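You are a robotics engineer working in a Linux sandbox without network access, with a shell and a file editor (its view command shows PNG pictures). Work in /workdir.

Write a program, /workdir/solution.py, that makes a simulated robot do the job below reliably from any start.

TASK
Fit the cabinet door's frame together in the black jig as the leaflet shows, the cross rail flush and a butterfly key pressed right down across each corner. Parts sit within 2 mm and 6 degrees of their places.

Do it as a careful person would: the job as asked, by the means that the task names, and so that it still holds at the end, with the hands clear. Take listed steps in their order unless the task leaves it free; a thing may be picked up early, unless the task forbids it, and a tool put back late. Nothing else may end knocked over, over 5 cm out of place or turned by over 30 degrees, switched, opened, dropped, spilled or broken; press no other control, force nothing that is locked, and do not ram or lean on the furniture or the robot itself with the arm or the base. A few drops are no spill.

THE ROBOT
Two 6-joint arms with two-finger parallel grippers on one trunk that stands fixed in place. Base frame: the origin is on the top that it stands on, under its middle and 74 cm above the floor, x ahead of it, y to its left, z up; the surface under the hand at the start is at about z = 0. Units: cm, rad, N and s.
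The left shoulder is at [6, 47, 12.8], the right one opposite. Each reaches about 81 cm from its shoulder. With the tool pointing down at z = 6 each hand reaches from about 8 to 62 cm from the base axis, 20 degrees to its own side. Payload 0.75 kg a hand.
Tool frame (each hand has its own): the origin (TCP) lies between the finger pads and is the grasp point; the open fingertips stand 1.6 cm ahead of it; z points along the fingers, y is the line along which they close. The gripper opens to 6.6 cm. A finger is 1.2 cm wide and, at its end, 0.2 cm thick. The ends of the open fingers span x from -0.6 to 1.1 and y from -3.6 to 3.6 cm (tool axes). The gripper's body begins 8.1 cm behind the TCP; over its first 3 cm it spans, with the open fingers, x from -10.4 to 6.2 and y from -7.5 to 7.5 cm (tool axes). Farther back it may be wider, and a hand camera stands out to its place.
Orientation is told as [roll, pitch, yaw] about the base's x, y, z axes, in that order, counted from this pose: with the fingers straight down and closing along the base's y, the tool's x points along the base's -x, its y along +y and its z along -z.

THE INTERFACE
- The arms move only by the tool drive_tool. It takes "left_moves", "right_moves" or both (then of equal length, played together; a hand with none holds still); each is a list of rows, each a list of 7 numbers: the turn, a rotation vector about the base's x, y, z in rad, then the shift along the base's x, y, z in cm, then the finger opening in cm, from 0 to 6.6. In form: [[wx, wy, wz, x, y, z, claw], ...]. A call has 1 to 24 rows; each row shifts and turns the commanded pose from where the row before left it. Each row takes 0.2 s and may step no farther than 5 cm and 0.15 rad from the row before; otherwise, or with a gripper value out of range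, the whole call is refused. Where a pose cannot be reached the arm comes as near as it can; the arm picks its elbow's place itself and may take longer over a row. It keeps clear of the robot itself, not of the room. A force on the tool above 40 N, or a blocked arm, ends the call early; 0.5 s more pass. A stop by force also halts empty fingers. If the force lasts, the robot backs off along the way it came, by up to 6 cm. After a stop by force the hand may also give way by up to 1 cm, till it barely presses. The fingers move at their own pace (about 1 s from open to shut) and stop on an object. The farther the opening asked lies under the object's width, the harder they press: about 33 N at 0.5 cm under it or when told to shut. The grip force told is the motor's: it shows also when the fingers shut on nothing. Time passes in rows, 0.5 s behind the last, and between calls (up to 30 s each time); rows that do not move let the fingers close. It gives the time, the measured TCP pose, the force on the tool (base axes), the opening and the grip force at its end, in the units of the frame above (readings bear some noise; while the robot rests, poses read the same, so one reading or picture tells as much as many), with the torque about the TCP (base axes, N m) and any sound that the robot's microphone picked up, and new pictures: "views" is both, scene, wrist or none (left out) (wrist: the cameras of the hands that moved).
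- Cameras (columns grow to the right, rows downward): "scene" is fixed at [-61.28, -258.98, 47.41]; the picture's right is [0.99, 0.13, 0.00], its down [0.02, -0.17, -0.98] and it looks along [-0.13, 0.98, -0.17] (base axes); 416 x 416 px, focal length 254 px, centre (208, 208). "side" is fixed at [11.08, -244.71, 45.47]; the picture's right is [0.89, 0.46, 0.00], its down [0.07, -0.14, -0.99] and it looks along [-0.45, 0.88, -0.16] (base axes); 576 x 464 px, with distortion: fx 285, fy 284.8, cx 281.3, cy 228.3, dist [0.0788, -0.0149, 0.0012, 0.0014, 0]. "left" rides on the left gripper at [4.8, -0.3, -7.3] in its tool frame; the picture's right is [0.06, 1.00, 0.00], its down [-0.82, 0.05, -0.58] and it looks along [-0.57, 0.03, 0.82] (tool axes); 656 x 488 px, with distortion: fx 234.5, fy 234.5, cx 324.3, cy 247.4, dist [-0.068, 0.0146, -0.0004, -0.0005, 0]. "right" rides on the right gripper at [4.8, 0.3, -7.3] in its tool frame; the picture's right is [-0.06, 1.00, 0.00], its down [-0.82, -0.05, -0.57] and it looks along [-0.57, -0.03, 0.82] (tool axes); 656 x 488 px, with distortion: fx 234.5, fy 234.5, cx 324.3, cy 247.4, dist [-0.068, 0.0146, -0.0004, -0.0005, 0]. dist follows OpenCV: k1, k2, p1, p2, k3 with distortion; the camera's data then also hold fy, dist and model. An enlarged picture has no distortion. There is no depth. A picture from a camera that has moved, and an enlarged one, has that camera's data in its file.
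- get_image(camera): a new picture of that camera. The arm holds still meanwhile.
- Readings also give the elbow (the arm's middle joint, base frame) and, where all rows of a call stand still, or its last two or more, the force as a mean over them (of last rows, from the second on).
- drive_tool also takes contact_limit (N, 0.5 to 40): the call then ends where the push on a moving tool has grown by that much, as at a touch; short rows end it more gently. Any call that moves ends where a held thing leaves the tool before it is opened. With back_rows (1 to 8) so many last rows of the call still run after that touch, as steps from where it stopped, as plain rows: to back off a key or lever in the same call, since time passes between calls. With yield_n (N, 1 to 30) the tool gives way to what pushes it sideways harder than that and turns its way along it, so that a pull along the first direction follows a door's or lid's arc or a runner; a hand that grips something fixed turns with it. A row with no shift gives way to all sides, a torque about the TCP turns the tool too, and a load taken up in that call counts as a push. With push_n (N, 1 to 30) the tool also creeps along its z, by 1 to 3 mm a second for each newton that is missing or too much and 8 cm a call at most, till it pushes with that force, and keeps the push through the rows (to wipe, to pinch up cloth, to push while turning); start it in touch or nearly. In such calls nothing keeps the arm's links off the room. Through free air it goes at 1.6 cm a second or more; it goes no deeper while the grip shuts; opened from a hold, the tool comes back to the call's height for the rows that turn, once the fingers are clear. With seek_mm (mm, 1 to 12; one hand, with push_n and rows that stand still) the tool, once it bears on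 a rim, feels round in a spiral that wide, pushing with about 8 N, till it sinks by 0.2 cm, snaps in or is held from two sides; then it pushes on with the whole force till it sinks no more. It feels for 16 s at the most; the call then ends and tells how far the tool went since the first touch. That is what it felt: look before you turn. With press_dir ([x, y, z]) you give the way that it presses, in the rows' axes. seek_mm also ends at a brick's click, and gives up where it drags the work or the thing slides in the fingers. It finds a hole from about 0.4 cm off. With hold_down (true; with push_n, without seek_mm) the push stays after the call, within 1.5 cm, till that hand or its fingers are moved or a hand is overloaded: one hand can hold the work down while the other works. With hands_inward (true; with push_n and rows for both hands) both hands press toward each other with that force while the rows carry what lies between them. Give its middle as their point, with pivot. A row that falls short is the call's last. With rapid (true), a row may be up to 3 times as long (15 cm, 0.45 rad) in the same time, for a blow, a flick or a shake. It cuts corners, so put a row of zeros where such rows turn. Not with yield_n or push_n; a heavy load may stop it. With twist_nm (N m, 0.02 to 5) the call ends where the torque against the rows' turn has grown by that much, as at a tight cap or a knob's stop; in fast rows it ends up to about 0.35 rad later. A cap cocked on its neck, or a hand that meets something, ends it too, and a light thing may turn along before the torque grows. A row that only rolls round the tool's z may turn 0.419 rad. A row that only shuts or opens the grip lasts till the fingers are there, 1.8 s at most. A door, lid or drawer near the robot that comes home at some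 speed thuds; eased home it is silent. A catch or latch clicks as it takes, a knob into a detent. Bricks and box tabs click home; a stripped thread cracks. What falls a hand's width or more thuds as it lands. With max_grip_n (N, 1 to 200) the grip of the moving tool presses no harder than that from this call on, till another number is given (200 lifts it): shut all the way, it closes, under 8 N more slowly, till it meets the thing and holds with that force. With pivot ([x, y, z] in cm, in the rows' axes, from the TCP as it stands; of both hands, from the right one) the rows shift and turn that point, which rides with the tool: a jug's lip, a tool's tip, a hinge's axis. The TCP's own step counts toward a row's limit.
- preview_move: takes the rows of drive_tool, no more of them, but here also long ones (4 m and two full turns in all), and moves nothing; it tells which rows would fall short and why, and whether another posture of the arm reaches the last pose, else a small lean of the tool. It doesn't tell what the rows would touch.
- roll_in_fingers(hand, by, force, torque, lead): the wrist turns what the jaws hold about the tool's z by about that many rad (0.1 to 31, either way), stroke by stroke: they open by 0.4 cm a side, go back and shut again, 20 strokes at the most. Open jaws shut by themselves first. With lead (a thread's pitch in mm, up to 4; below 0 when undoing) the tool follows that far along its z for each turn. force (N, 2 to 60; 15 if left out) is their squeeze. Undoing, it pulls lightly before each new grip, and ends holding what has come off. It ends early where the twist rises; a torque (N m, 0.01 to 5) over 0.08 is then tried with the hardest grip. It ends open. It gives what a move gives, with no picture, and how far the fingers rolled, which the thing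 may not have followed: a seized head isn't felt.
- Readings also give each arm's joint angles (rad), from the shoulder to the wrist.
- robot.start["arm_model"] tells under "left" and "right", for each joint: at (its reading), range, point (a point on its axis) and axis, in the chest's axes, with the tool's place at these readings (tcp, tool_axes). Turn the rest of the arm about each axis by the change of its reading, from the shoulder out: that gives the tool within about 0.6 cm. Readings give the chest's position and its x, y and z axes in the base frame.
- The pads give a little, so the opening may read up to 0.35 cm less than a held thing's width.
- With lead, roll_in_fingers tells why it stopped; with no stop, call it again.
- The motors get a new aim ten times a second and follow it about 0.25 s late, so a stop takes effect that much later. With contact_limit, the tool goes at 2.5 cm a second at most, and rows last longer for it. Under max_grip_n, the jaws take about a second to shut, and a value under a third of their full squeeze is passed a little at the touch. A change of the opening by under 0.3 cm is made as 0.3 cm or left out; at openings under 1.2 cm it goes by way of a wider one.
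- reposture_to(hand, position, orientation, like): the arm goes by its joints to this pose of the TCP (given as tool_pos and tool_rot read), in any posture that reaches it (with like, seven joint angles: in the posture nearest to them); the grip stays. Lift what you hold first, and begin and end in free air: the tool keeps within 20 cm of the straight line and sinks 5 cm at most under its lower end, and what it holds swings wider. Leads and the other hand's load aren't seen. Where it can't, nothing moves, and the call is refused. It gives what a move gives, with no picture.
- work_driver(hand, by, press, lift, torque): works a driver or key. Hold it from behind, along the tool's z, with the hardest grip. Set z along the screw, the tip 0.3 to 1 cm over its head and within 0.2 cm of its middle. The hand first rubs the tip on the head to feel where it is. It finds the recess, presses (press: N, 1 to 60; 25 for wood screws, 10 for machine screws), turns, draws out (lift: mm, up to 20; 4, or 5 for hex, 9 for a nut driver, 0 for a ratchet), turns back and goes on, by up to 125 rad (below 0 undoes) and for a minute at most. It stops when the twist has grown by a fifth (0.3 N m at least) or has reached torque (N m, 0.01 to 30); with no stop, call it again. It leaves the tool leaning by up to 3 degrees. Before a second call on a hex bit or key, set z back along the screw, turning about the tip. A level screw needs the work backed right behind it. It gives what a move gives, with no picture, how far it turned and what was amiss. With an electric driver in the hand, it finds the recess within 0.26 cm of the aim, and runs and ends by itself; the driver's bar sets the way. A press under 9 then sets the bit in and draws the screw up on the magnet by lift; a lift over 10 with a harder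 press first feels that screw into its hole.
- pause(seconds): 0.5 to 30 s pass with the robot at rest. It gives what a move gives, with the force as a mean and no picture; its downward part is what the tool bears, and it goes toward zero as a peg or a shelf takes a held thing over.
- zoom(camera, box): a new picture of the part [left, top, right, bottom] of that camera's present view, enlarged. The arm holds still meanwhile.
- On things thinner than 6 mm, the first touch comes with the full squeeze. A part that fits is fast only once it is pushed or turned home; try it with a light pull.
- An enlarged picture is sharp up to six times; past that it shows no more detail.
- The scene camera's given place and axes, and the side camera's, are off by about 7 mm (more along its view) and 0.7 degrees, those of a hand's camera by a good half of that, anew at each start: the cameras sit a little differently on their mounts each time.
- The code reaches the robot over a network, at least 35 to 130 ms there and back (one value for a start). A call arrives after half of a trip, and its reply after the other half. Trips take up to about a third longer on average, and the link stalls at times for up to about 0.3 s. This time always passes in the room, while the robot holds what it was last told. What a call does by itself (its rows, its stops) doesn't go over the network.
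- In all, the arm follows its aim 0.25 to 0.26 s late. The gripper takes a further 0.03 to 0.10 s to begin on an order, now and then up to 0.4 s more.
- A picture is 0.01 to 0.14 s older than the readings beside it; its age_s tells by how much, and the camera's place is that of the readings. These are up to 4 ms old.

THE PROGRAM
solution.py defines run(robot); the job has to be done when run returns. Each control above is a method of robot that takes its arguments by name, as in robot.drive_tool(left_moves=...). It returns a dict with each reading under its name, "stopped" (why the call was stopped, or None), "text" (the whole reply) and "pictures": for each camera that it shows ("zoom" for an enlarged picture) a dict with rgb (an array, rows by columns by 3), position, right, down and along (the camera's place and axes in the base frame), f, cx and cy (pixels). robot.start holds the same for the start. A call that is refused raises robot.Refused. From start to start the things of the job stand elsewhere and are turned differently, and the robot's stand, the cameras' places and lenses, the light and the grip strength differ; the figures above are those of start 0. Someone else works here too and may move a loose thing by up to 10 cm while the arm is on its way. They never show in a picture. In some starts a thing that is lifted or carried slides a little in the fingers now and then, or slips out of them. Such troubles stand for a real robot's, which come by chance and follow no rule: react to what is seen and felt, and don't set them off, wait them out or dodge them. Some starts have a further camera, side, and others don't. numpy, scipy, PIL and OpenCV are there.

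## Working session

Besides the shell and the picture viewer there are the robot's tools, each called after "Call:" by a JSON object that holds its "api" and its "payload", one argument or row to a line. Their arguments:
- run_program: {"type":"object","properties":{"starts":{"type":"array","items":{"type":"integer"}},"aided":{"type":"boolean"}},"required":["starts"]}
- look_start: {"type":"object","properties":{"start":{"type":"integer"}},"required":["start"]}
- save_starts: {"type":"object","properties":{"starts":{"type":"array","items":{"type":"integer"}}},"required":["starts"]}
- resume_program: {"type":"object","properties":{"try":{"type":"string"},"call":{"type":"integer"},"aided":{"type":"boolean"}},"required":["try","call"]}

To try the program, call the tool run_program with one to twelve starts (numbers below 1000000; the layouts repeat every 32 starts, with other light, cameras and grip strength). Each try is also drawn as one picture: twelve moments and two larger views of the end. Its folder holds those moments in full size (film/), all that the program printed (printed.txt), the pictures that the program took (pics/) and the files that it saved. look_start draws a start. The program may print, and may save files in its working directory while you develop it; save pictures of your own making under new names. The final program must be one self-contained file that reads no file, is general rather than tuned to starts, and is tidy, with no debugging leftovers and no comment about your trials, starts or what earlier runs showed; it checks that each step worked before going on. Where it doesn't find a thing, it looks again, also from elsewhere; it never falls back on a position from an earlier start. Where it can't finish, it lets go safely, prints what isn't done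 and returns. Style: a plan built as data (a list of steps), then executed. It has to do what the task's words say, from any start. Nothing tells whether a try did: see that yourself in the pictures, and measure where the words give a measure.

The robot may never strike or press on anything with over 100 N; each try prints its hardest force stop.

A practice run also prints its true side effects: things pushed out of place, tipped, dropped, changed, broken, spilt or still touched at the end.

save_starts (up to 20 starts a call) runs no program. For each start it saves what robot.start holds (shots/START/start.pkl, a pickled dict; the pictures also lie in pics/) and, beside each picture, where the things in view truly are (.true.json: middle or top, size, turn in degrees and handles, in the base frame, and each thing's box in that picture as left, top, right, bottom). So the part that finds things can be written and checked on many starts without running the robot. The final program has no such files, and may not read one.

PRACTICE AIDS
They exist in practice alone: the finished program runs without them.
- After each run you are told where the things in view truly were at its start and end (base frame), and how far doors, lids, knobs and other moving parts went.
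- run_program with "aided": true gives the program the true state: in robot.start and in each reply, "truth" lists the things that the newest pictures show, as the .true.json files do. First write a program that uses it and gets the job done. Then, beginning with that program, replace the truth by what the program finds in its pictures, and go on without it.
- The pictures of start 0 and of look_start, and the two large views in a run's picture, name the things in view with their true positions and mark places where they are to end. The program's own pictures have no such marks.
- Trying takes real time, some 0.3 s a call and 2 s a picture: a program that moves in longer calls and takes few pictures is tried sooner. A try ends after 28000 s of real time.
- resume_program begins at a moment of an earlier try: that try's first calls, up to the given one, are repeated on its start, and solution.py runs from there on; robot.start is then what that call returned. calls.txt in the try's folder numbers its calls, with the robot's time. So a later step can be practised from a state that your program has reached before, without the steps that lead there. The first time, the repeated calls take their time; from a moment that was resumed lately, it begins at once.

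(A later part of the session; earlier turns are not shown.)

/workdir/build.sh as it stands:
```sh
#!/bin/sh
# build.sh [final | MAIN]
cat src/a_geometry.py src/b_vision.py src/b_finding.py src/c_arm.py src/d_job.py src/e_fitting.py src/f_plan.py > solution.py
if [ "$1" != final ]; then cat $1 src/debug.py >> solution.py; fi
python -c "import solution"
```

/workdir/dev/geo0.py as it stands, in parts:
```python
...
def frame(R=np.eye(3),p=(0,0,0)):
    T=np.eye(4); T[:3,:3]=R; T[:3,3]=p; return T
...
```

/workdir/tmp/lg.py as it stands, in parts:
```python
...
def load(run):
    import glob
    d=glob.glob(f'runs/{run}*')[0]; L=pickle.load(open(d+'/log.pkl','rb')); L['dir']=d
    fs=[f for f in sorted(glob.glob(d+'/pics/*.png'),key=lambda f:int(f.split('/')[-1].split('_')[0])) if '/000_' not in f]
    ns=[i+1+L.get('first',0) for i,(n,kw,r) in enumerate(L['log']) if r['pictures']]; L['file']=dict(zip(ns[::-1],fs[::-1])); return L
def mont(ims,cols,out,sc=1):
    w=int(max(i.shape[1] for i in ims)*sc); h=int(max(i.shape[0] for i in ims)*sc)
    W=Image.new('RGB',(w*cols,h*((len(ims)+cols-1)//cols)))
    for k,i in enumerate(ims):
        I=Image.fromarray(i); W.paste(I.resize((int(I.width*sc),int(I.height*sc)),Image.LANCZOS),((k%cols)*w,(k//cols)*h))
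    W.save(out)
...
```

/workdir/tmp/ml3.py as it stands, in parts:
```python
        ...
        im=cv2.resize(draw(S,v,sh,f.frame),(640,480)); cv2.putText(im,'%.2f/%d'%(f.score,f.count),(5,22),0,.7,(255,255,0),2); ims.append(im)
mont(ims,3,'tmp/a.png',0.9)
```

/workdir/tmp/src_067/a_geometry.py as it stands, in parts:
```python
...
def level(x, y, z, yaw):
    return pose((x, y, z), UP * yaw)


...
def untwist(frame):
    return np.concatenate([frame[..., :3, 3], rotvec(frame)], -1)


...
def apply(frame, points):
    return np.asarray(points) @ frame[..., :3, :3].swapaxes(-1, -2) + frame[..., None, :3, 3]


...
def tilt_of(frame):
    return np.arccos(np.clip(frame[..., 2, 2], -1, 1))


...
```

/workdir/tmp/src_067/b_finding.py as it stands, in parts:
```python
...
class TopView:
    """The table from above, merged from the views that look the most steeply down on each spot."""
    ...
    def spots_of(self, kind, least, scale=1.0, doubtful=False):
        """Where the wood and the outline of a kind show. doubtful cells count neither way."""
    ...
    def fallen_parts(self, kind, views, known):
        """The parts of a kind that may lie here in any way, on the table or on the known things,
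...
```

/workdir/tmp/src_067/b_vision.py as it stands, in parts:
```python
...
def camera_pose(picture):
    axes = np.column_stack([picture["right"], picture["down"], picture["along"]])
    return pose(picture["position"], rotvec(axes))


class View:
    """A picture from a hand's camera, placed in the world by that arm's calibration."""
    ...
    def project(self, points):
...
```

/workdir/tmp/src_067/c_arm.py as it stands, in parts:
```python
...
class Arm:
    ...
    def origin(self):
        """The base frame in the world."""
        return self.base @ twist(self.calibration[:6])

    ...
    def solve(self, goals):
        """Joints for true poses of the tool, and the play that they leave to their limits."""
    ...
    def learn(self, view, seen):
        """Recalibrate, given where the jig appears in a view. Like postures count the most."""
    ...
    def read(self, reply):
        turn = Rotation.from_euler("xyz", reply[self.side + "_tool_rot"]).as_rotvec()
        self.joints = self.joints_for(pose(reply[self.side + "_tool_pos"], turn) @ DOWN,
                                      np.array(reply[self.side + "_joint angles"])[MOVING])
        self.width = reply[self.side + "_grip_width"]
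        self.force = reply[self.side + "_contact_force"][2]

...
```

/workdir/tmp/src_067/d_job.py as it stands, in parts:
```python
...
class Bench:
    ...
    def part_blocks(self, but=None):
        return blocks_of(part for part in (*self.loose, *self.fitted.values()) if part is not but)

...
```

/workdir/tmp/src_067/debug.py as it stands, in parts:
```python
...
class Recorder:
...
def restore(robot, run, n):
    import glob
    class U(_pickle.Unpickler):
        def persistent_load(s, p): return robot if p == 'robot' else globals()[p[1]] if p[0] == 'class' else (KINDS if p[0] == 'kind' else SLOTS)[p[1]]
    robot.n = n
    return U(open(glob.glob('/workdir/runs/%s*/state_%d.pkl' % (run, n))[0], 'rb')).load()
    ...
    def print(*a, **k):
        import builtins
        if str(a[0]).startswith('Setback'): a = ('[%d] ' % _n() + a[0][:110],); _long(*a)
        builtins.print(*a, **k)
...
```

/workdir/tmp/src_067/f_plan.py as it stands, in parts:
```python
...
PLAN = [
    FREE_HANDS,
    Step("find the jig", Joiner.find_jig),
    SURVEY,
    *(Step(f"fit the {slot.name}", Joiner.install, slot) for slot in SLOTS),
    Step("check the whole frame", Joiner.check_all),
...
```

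```bash
cd /workdir && cp solution.py tmp/final_068.py && grep -n "held thing" runs/069_start1018/calls.txt | cut -c1-200; head -5 runs/069_start1018/calls.txt | cut -c1-200; ls runs/069_start1018/pics | grep png | sort -n | tr '\n' ' ' | cut -c1-4000 | tail -c 2600; grep -nE "get_image|zoom" runs/069_start1018/calls.txt | wc -l
```

```text
1 0.9 s reposture_to
2 1.9 s drive_tool
3 2.9 s drive_tool
4 3.8 s reposture_to
5 4.8 s drive_tool
ight.png 341_left.png 346_left.png 354_left.png 359_left.png 383_left.png 399_left.png 401_left.png 405_right.png 412_right.png 419_right.png 420_zoom.png 422_right.png 423_zoom.png 445_left.png 450_left.png 458_left.png 459_zoom.png 461_left.png 462_zoom.png 480_left.png 495_left.png 497_left.png 500_right.png 507_left.png 510_left.png 512_left.png 514_left.png 516_left.png 518_left.png 520_left.png 522_left.png 524_left.png 528_right.png 530_right.png 532_right.png 534_right.png 537_right.png 539_right.png 541_right.png 543_right.png 545_right.png 547_right.png 553_right.png 560_right.png 561_zoom.png 564_right.png 565_zoom.png 585_left.png 592_left.png 599_left.png 600_zoom.png 602_left.png 603_zoom.png 619_left.png 636_left.png 638_left.png 642_right.png 648_right.png 655_right.png 656_zoom.png 659_right.png 660_zoom.png 679_right.png 693_right.png 695_right.png 699_right.png 705_right.png 719_left.png 721_left.png 723_left.png 725_left.png 727_left.png 729_left.png 731_left.png 733_left.png 736_left.png 740_right.png 742_right.png 744_right.png 746_right.png 748_right.png 750_right.png 752_right.png 754_right.png 756_right.png 759_right.png 762_right.png 766_right.png 774_left.png 776_left.png 778_left.png 780_left.png 782_left.png 784_left.png 786_left.png 788_left.png 790_left.png 794_right.png 796_right.png 798_right.png 800_right.png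 802_right.png 804_right.png 807_right.png 809_right.png 811_right.png 813_right.png 815_right.png 817_right.png 819_right.png 827_left.png 829_left.png 831_left.png 833_left.png 835_left.png 837_left.png 839_left.png 841_left.png 843_left.png 847_right.png 849_right.png 851_right.png 853_right.png 855_right.png 857_right.png 859_right.png 861_right.png 863_right.png 867_right.png 869_right.png 877_left.png 879_left.png 881_left.png 883_left.png 885_left.png 887_left.png 889_left.png 891_left.png 893_left.png 898_right.png 900_right.png 902_right.png 904_right.png 906_right.png 908_right.png 910_right.png 912_right.png 914_right.png 917_right.png 919_right.png 926_left.png 929_left.png 931_left.png 933_left.png 935_left.png 937_left.png 939_left.png 941_left.png 943_left.png 947_right.png 949_right.png 951_right.png 953_right.png 955_right.png 957_right.png 959_right.png 961_right.png 963_right.png 966_right.png 968_right.png 976_left.png 978_left.png 980_left.png 982_left.png 984_left.png 986_left.png 988_left.png 990_left.png 992_left.png 996_right.png 998_right.png 1000_right.png 1002_right.png 1004_right.png 1006_right.png 1008_right.png 1010_right.png 1012_right.png 1015_right.png 1017_right.png 1023_right.png 
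250
```

```bash
cd /workdir && python - <<'E'
import sys; sys.path[:0]=['tmp']
from lg import *; import cv2
ims=[]
for n in (699,705,744,759,762,766,815,817,819):
    im=np.array(Image.open(f'runs/069_start1018/pics/{n}_right.png').convert('RGB')); cv2.putText(im,str(n),(5,22),0,.7,(255,255,0),2); ims.append(im)
mont(ims,3,'tmp/a.png',0.9)
E
sed -n '648,668p' runs/069_start1018/calls.txt | tr '\n' ';'
```

```text
648 1060.9 s drive_tool;649 1062.0 s drive_tool;650 1063.0 s drive_tool;651 1063.1 s get_image;652 1064.2 s drive_tool;653 1065.4 s drive_tool;654 1066.4 s drive_tool;655 1067.4 s drive_tool;656 1068.8 s drive_tool;657 1070.9 s drive_tool;658 1071.7 s reposture_to;659 1074.0 s drive_tool;660 1075.5 s drive_tool;661 1081.0 s drive_tool;662 1083.8 s drive_tool;663 1089.2 s drive_tool;664 1090.1 s drive_tool;665 1090.2 s get_image;666 1092.5 s drive_tool;667 1092.6 s get_image;668 1095.8 s drive_tool;
```

View /workdir/tmp/a.png

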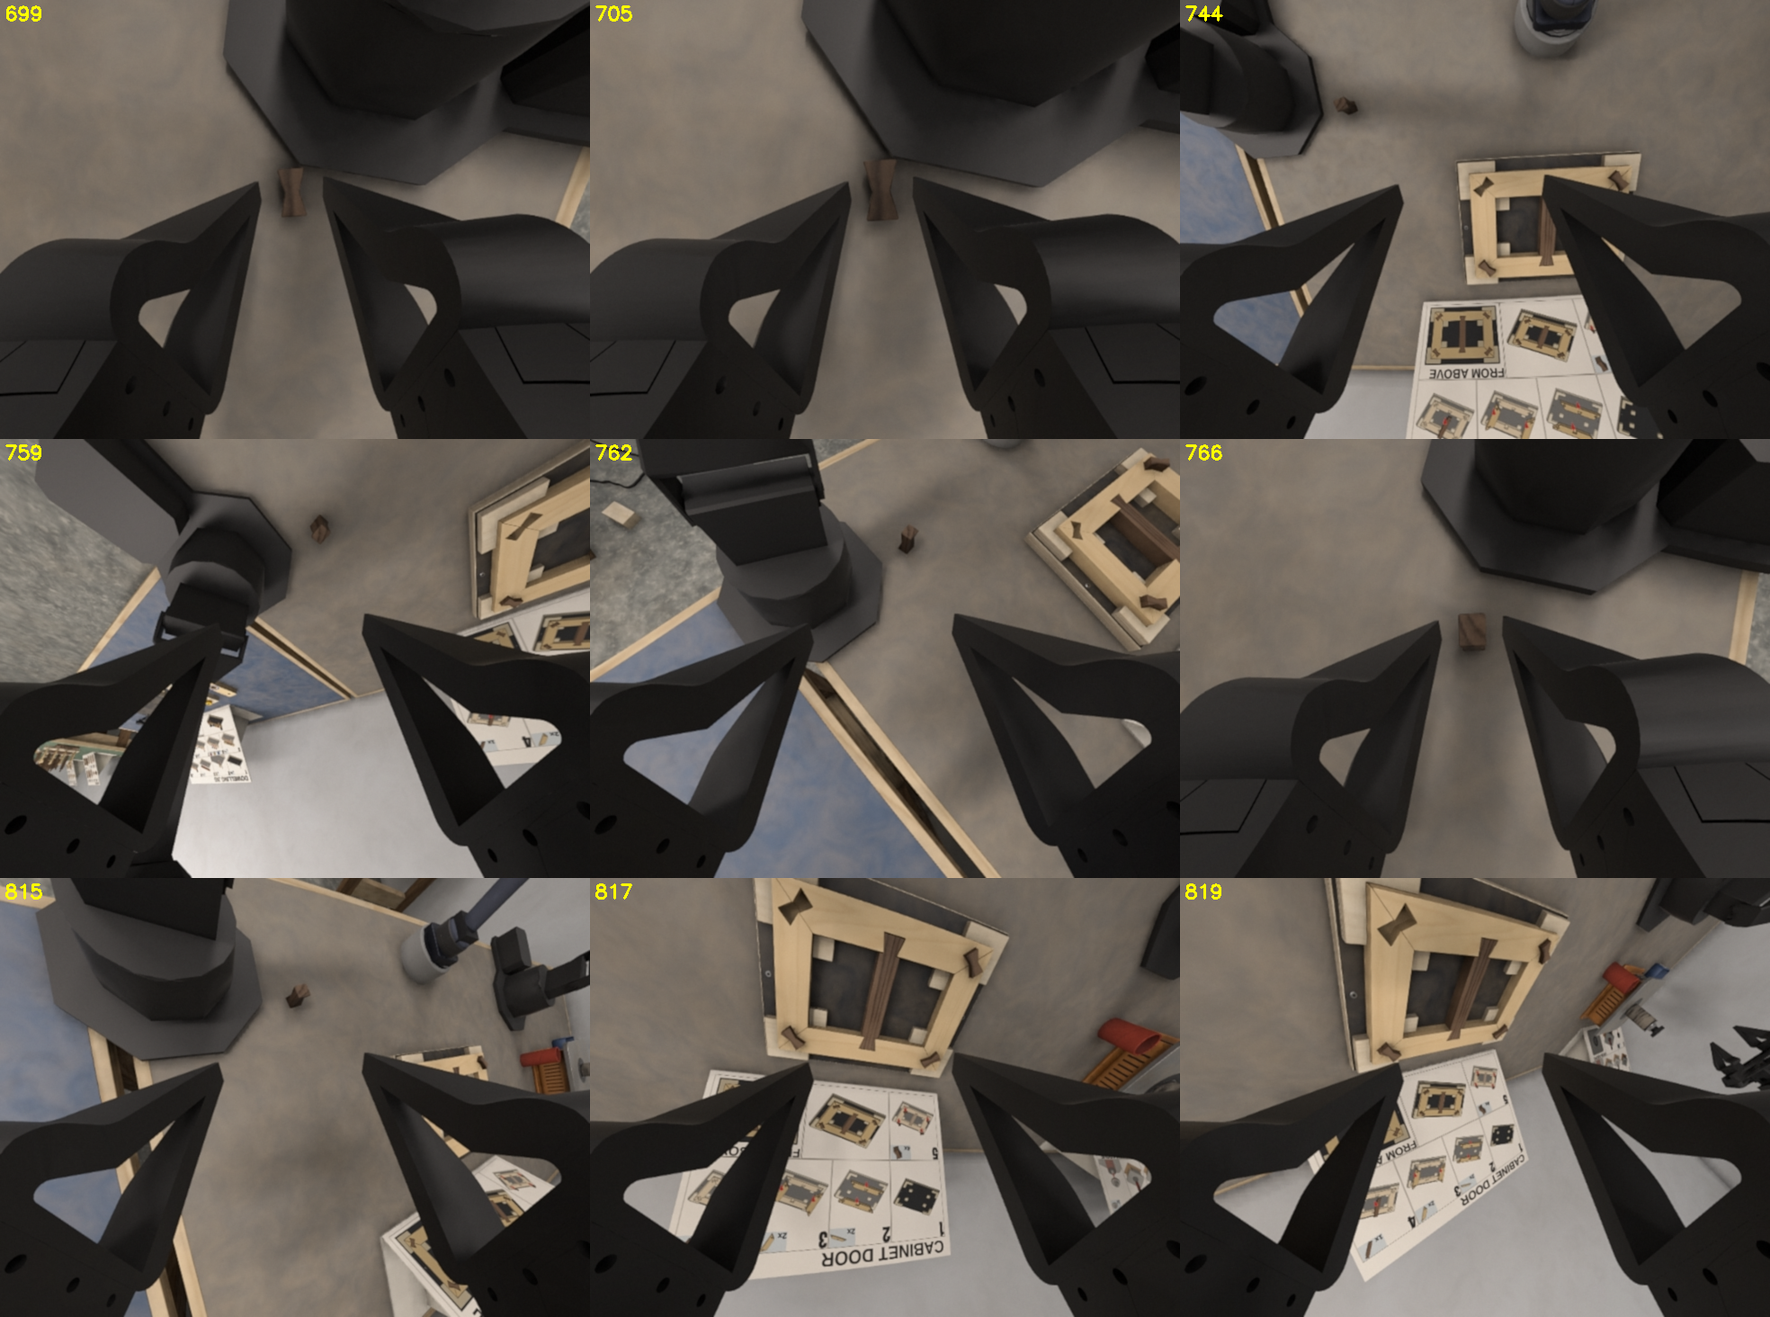

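```bash
cd /workdir && cat tmp/mkresume.sh; cat tmp/main.py | head -40; ./build.sh
```

```text
cat > tmp/main.py <<F
_plain = run
def run(robot):
    j = restore(robot, '$1', $2); j = j[0] if isinstance(j, tuple) else j; real = Joiner
    for a in j.arms: a.robot = robot
    def once(r): globals()['Joiner'] = real; return j
    globals()['Joiner'] = once; del PLAN[1]; _plain(robot)
F
./build.sh tmp/main.py
_plain = run
def run(robot):
    j = restore(robot, '056_start31', 542); j = j[0] if isinstance(j, tuple) else j; real = Joiner
    for a in j.arms: a.robot = robot
    def once(r): globals()['Joiner'] = real; return j
    globals()['Joiner'] = once; del PLAN[1]; _plain(robot)
```

Call:
{"api": "run_program", "payload": {
  "starts": [1018],
  "aided": true
}}

```text
start 1018: the program ran to its end; ended at 1139 s after 730 calls; force stops 0; side effects: none; picture: runs/070_start1018/film.png
truly, at the start (base frame, cm): long maple rail middle [31.6, 20.5, 0.9], turned -7.0 degrees; long maple rail middle [36.5, 28.6, 0.9], turned 3.0 degrees; short maple side middle [23.1, -26.3, 0.9], turned -24.0 degrees; short maple side middle [34.2, -45.9, 0.9], turned -162.0 degrees; walnut cross rail middle [40.8, 40.4, 0.9], turned -71.0 degrees; walnut butterfly key middle [10.4, -34.9, 1.0], turned 104.0 degrees; walnut butterfly key middle [35.5, -32.0, 1.0], turned -69.0 degrees; walnut butterfly key middle [41.3, -26.1, 1.0], turned 28.0 degrees; walnut butterfly key middle [47.8, -29.8, 1.0], turned 94.0 degrees; cabinet door leaflet middle [57.2, -3.5, 13.3], turned -90.0 degrees
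truly, at the end (base frame, cm): long maple rail middle [23.5, 0.1, 2.4], turned -90.0 degrees; long maple rail middle [38.5, 0.0, 2.4], turned 90.0 degrees; short maple side middle [31.0, 11.0, 2.4], turned -180.0 degrees; short maple side middle [30.9, -11.0, 2.4], turned 0.0 degrees; walnut cross rail middle [31.0, 0.0, 2.4], turned 180.0 degrees; walnut butterfly key middle [23.7, -10.8, 3.1], turned -47.0 degrees; walnut butterfly key middle [23.7, 10.8, 3.1], turned -135.0 degrees; walnut butterfly key middle [38.3, 10.8, 3.1], turned -46.0 degrees; walnut butterfly key middle [38.2, -10.8, 3.1], turned -136.0 degrees; spindle knob middle [33.0, 66.0, 18.7], turned -90.0 degrees; clamping washer middle [33.0, 66.0, 17.0], turned -90.0 degrees; worn sanding sleeve middle [33.0, 66.0, 12.4], turned -90.0 degrees; new sanding sleeve middle [26.0, 48.5, 3.8], turned -90.0 degrees; cabinet door leaflet middle [57.2, -3.5, 13.3], turned -90.0 degrees; sanding machine leaflet middle [57.3, 87.5, 13.3], turned -90.0 degrees
[71] survey llsscbbbb tall 2 cal [6, 6]
l11/2 l14/4 s10/0 s16/1 s17/0 [290] Setback in 'fit the cross rail': the cross rail is no longer where it was
[331] survey cbbbb tall 2 cal [12, 8]
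c15/0 b9/0 b13/4 b10/0 b9/1 b11/4 b9/0 b15/4 The frame is fitted together.
calls 730 real 699 s, cpu 110 s
```

```bash
cd /workdir && grep "checkpoint near right key" -A3 runs/070_start1018/long.txt | cut -c1-200; N=$(grep "checkpoint near right key" runs/070_start1018/long.txt | head -1 | awk '{print $NF}'); cat > tmp/main.py <<F
_plain = run
def run(robot):
    j = restore(robot, '070_start1018', $N); j = j[0] if isinstance(j, tuple) else j; real = Joiner
    for a in j.arms: a.robot = robot; a.read(robot.start)
    j.working = list(j.arms); j.handled = j.loose.pop(); j.load = None; j.arms[1].opening = 0
    j.handled.frame = level(*apply(j.arms[1].origin, (10.4, -34.9, 2))[0], 0)
    j.surveys = 2
    def once(r): globals()['Joiner'] = real; return j
    globals()['Joiner'] = once; del PLAN[1]; _plain(robot)
F
./build.sh tmp/main.py; cp tmp/main.py tmp/main_1018.py
```

```text
== checkpoint near right key 628
[628] near right key right span 3.4 cost 14.8 lean 0.45 spot 0.0 RELAY -16 5 -2
  [630] locate K0.90/70 -0.16 -0.22 0.01 -0.01
  [636] locate K0.99/70 -0.00 -0.00 0.03 -0.01
```

Call:
{"api": "resume_program", "payload": {
  "try": "069_start1018",
  "call": 657,
  "aided": true
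}}

```text
start 1018: the program ran to its end; ended at 1465 s after 207 calls; force stops 0; side effects: none; picture: runs/071_start1018/film.png
truly, at the start (base frame, cm): long maple rail middle [31.6, 20.5, 0.9], turned -7.0 degrees; long maple rail middle [36.5, 28.6, 0.9], turned 3.0 degrees; short maple side middle [23.1, -26.3, 0.9], turned -24.0 degrees; short maple side middle [34.2, -45.9, 0.9], turned -162.0 degrees; walnut cross rail middle [40.8, 40.4, 0.9], turned -71.0 degrees; walnut butterfly key middle [10.4, -34.9, 1.0], turned 104.0 degrees; walnut butterfly key middle [35.5, -32.0, 1.0], turned -69.0 degrees; walnut butterfly key middle [41.3, -26.1, 1.0], turned 28.0 degrees; walnut butterfly key middle [47.8, -29.8, 1.0], turned 94.0 degrees; cabinet door leaflet middle [57.2, -3.5, 13.3], turned -90.0 degrees
truly, at the end (base frame, cm): long maple rail middle [38.5, -0.1, 2.4], turned 90.0 degrees; long maple rail middle [23.5, 0.0, 2.4], turned -90.0 degrees; short maple side middle [31.0, 11.0, 2.4], turned 180.0 degrees; short maple side middle [31.0, -11.0, 2.4], turned 0.0 degrees; walnut cross rail middle [31.0, 0.0, 2.4], turned 0.0 degrees; walnut butterfly key middle [23.7, -10.8, 3.1], turned 135.0 degrees; walnut butterfly key middle [23.7, 10.8, 3.1], turned -135.0 degrees; walnut butterfly key middle [38.3, 10.8, 3.1], turned -47.0 degrees; walnut butterfly key middle [38.3, -10.8, 3.1], turned -137.0 degrees; spindle knob middle [33.0, 66.0, 18.7], turned -90.0 degrees; clamping washer middle [33.0, 66.0, 17.0], turned -90.0 degrees; worn sanding sleeve middle [33.0, 66.0, 12.4], turned -90.0 degrees; new sanding sleeve middle [26.0, 48.5, 3.8], turned -90.0 degrees; cabinet door leaflet middle [57.2, -3.5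, 13.3], turned -90.0 degrees; blue scrap tray middle [29.0, 88.5, 1.8], turned -90.0 degrees; sanding machine leaflet middle [57.3, 87.5, 13.3], turned -90.0 degrees
[678] survey b tall 2 cal [18, 11]
[686] Setback in 'fit the near right key': the butterfly key is no longer where it was
[734] survey b tall 2 cal [18, 11]
b9/0 b9/0 The frame is fitted together.
calls 835 real 301 s, cpu 133 s
```

```bash
cd /workdir && cut -c1-250 runs/071_start1018/long.txt | head -30; python tmp/ov.py 071_start1018 674 686 0.9 3
```

```text
== checkpoint setback 628
== checkpoint search 674
  [678] search butterfly key -20 -35 1 cpu 22 -21.1 -32.8 -0.1 t1.56
[678] survey b tall 2 cal [18, 11]
== checkpoint near right key 678
[678] near right key right span 1.4 cost -12.7 lean 0.90 spot 0.0 RELAY 0 -5 0
  [681] locate K1.00/56 -0.01 0.12 -0.04 0.01
[686] Setback in 'fit the near right key': the butterfly key is no longer where it was
== checkpoint setback 686
== checkpoint search 730
  [734] search butterfly key -21 -33 -0 cpu 5 -21.6 -30.9 0.0 t1.58
[734] survey b tall 2 cal [18, 11]
== checkpoint near right key 734
[734] near right key right span 1.4 cost -11.9 lean 0.75 spot 0.0 RELAY -1 -20 -2
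  [737] locate K1.00/113 -0.06 0.07 -0.06 0.00
  [743] locate K1.00/113 0.00 0.01 0.02 0.00
  [751] load w 1.36 K0.71/119 K0.89/65 -0.137 -0.102 0.175 -0.003 0.038 -0.002
  [755] load w 1.28 K0.72/64 K0.98/63 0.075 -0.052 -0.167 0.011 0.072 0.024
  [766] settle True n 9 wig 0 0.6,0.1,13.1(0) -1.0,0.1,7.0(0) -0.9,-0.2,6.5(-1) 0.5,0.4,5.5(-1) 1.2,1.2,4.9(0) 0.9,0.8,2.9(-0) -0.9,-0.3,0.6(0) -0.9,-0.3,-1.3(1) -1 6 -1 F 0 -1 3
[769] near right key right span 3.0 cost 0.0 lean 0.00 spot 0.0 
  [772] locate K1.00/74 0.14 0.09 0.06 -0.00
  [778] locate K1.00/122 -0.02 -0.03 -0.14 -0.00
  [787] load w 2.87 K0.57/122 K0.97/111 -0.125 0.237 0.101 0.010 -0.002 0.010
  [792] load w 2.87 K0.87/111 K0.91/111 -0.005 -0.003 -0.026 0.011 0.000 -0.003
  [792] gauge J0.71/48 R0.96/171 S0.94/142 -0.128 -0.018 0.044 0.000 0.000 -0.023
== checkpoint gauge 792
  [803] settle True n 9 wig 0 -0.2,0.5,16.3(-0) 0.7,-1.7,12.7(-1) 0.5,1.5,11.2(1) -0.1,0.8,9.8(1) -0.9,1.0,8.9(2) -1.3,1.2,4.6(1) -1.1,1.1,2.9(1) -1.1,1.1,1.7(2) 9 2 -4 F 1 2 5
  [807] entered butterfly key K0.95/85 K0.97/87 K0.95/87 0.01 0.03 0.05 0.03 0.03 0.00 True
  [825] confirm far rail True R0.81/537 R0.80/538 R0.43/540 -0.08 -0.05 0.00 -0.026 0.002 -0.005
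  [825] confirm near rail True R0.86/604 R0.86/604 R0.86/537 -0.00 -0.03 0.06 0.015 -0.003 -0.002
```

View /workdir/tmp/a.png

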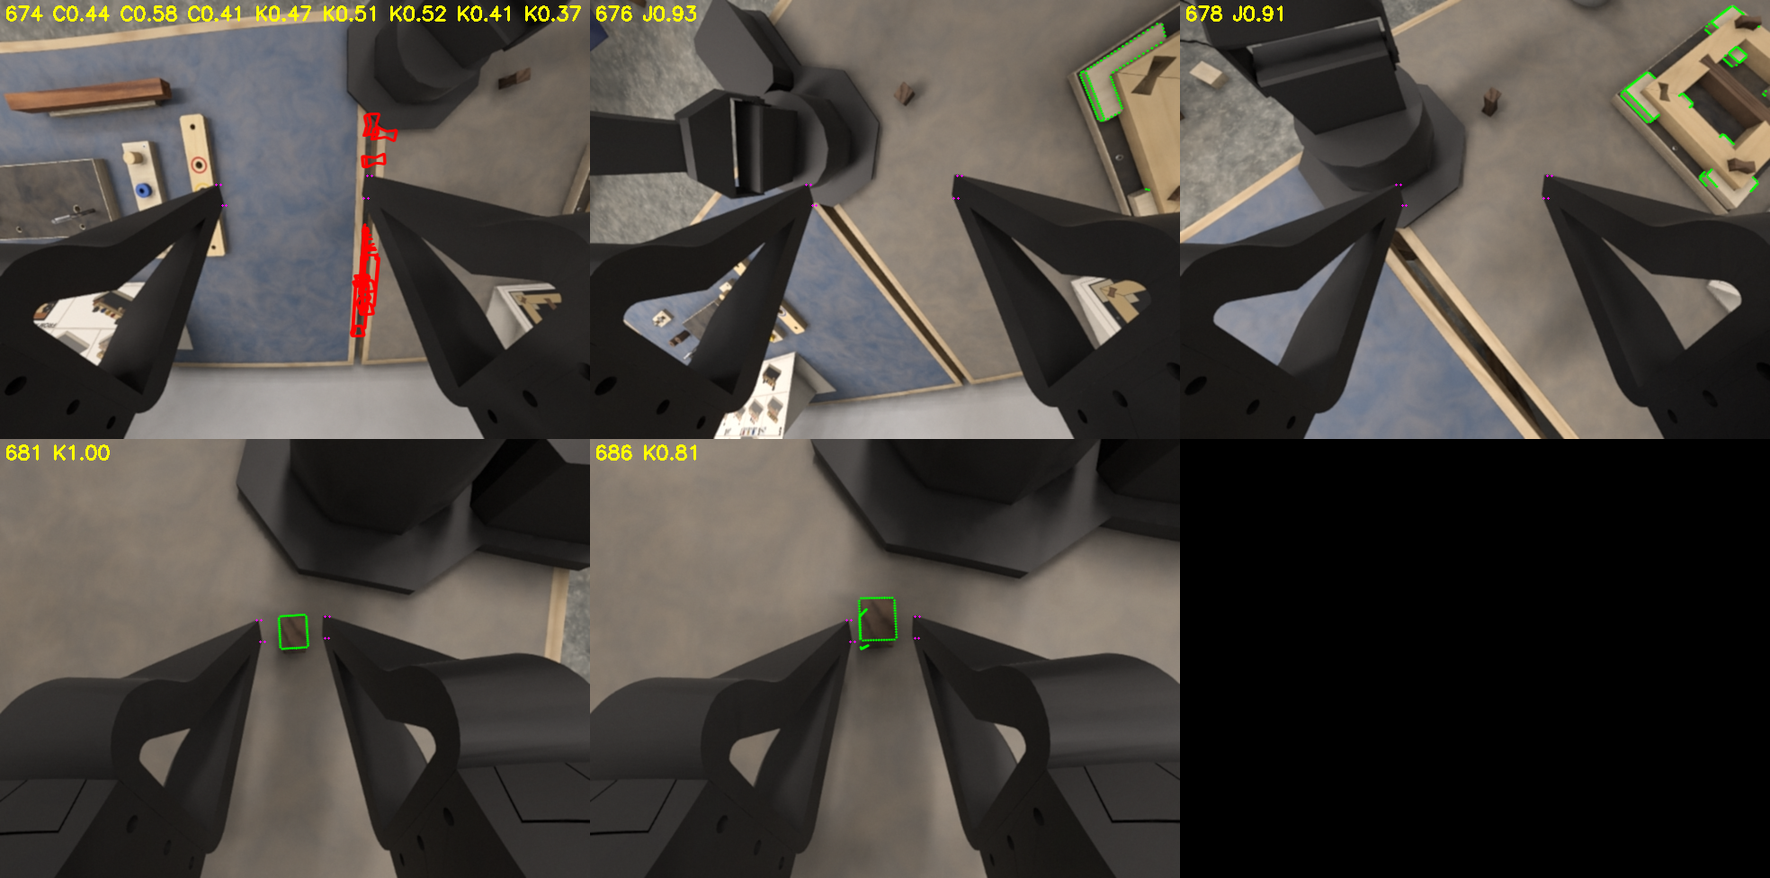

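```bash
cd /workdir && cat > tmp/lk.py <<'E'
import sys,glob; sys.path[:0]=['tmp']
from lg import *
for d in sorted(glob.glob('runs/0[67]*/log.pkl')):
    N=pickle.load(open(d,'rb'))['notes']
    for i,n in enumerate(N):
        if n[0]=='fit' and tuple(n[5])==(0.5,0.3,0.2,0.2) and i>=5 and len(N[i-5][5])==6:
            far,sh,near=N[i-5],N[i-4:i],n
            s=near[8] if near[8]>far[8]+.05 else far[8]
            best=max([o[8] for o in sh if o[9]>40],default=0)
            if s>=0.58 and s<best-0.15 or (n[1]=='KEY' and 0.45<s<0.75):
                print(d[5:-8],n[3][0]['n'],n[1],'far %.2f/%d near %.2f'%(far[8],far[9],near[8]),' '.join('%.2f/%d'%(o[8],o[9]) for o in sh),'REJ' if s<max(.58,best-.15) else '')
E
python tmp/lk.py; cat > tmp/rs.py <<'E'
import sys,glob,json,time; sys.path[:0]=['tmp']
from lg import *; import solution as S
class R: pass
j=S.restore(R(),'071_start1018',730); j=j[0]; arm=j.arms[1]
def view(n):
    f=f'runs/069_start1018/pics/{n}_right'; m=json.load(open(f+'.json')); m['rgb']=np.array(Image.open(f+'.png').convert('RGB'))
    m.setdefault('f',m.get('fx')); m['dist']=np.array(m['dist'])
    t=arm.origin@S.camera_pose(m)@S.inv(arm.mount); arm.joints=arm.solve(t[None])[0][0]; arm.width=6.6
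    return S.View(arm,m)
if __name__=='__main__':
  spot=np.array([-21.1,-32.8,0]); known=list(j.fitted.values())
  for a,b in ((759,762),(813,815)):
    vs=[view(a),view(b)]; t=time.time()
    top=S.TopView(vs[:1],spot-24,spot+24)
    print(a,[(round(float(s),2),f[:2,3].round(1).tolist()) for s,f in list(S.itertools.islice(top.spots_of(S.KEY,0.2,1.06),6))], vs[0].project(spot[None]))
    for p in sorted(top.fallen_parts(S.KEY,vs,known),key=lambda p:-p.seen.evidence)[:3]: print('   ',p.frame[:3,3].round(1),'%.2f %.2f/%d'%(S.tilt_of(p.frame),p.seen.score,p.seen.count))
    print(time.time()-t)
E
python tmp/rs.py
```

```text
063_start166 728 KEY far 0.62/74 near 0.61 0.40/57 0.54/52 0.33/54 0.44/52 
063_start166 734 KEY far 0.65/74 near 0.64 0.46/52 0.48/46 0.46/46 0.11/35 
066_start201 568 KEY far 0.57/70 near 0.59 0.58/55 0.40/52 0.38/16 0.30/30 REJ
067_start205 215 SIDE far 0.68/176 near 0.66 0.61/141 0.92/255 0.54/119 0.93/255 REJ
071_start1018 686 KEY far 0.48/77 near 0.81 0.38/56 1.00/56 0.29/65 0.27/64 REJ
759 [(0.66, [-21.5, -31.8]), (0.63, [-5.7, -9.8]), (0.55, [0.1, -51.4]), (0.53, [-3.5, -51.4]), (0.47, [-2.9, -13.2]), (0.42, [-0.3, -13.0])] [[349.152 107.413]]
    [-21.7 -30.8  -0.1] 1.59 0.88/232
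    [-21.6 -30.8  -0.1] 1.59 0.86/232
    [-21.7 -30.8  -0.1] 1.59 0.84/232
24.054492235183716
813 [(0.51, [-14.1, -51.8]), (0.48, [-21.7, -31.4]), (0.25, [-16.7, -52.4])] [[326.186 130.083]]
    [-21.6 -30.9  -0. ] 1.58 0.78/232
    [-21.6 -30.9  -0. ] 1.58 0.77/232
    [-21.1 -32.9  -0. ] 1.56 0.77/232
9.491658687591553
```

```bash
cd /workdir && cat > tmp/rs2.py <<'E'
import sys; sys.path[:0]=['tmp']
import rs; from rs import *
j=S.restore(R(),'071_start1018',674)[0]; rs.arm=arm=j.arms[1]; j.loose=[]
known=list(j.fitted.values())
for (a,b),spot in (((759,762),(-20,-35,1)),((813,815),(-21.1,-32.8,0)),((813,815),(-21.6,-30.9,0))):
    vs=[]; spot=np.array(spot)
    for n in (a,b):
        v=view(n); vs.append(v)
        seen=S._fit(S.JIG,np.eye(4),[v],(0.3,0.3,0.3,0.01,0.01,0.01),(0.8,0.5,0.3,0.2,0.1),j.part_blocks())
        print(n,'jig %.2f/%d'%(seen.score,seen.count),S.untwist(seen.frame).round(3))
        if seen.score>0.6 and seen.count>100: arm.learn(v,seen)
    top=S.TopView(vs[:1],spot-24,spot+24)
    print([(round(float(s),2),f[:2,3].round(1).tolist()) for s,f in list(S.itertools.islice(top.spots_of(S.KEY,0.2,1.06),6))])
    for p in sorted(top.fallen_parts(S.KEY,vs,known),key=lambda p:-p.seen.evidence)[:30]: print('   ',p.frame[:3,3].round(1),'%.2f %.2f/%d'%(S.tilt_of(p.frame),p.seen.score,p.seen.count))
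E
python tmp/rs2.py
```

```text
759 jig 0.94/216 [ 0.151 -0.043  0.133 -0.    -0.002 -0.002]
762 jig 0.90/207 [ 0.072  0.364  0.11   0.003 -0.001 -0.001]
[(0.66, [-21.4, -31.8]), (0.57, [-0.2, -51.4]), (0.49, [-3.0, -13.2]), (0.45, [-5.0, -51.0]), (0.4, [2.2, -13.0]), (0.39, [-0.4, -13.2])]
    [-21.6 -30.9  -0.1] 1.58 0.88/232
    [-21.6 -30.9  -0.1] 1.58 0.87/233
    [-21.6 -30.9  -0.1] 1.58 0.87/232
813 jig 1.00/13 [-0.101  0.053 -0.025 -0.001 -0.     0.001]
815 jig 0.84/49 [-0.059  0.017  0.001  0.001 -0.    -0.   ]
[(0.55, [-14.1, -51.8]), (0.48, [-21.7, -31.4]), (0.25, [-16.7, -52.4])]
    [-21.6 -30.9  -0.1] 1.58 0.78/232
    [-21.6 -30.9  -0.1] 1.58 0.78/232
    [-21.1 -32.9  -0.1] 1.56 0.75/232
813 jig 1.00/13 [-0.101  0.053 -0.025 -0.001 -0.     0.001]
815 jig 0.84/49 [-0.059  0.017  0.001  0.001 -0.    -0.   ]
[(0.48, [-21.8, -31.3]), (0.39, [-13.0, -51.3]), (0.33, [-15.6, -51.1]), (0.22, [-15.0, -48.3])]
    [-21.6 -30.9  -0. ] 1.58 0.78/232
    [-21.1 -32.8  -0.1] 1.55 0.73/232
```

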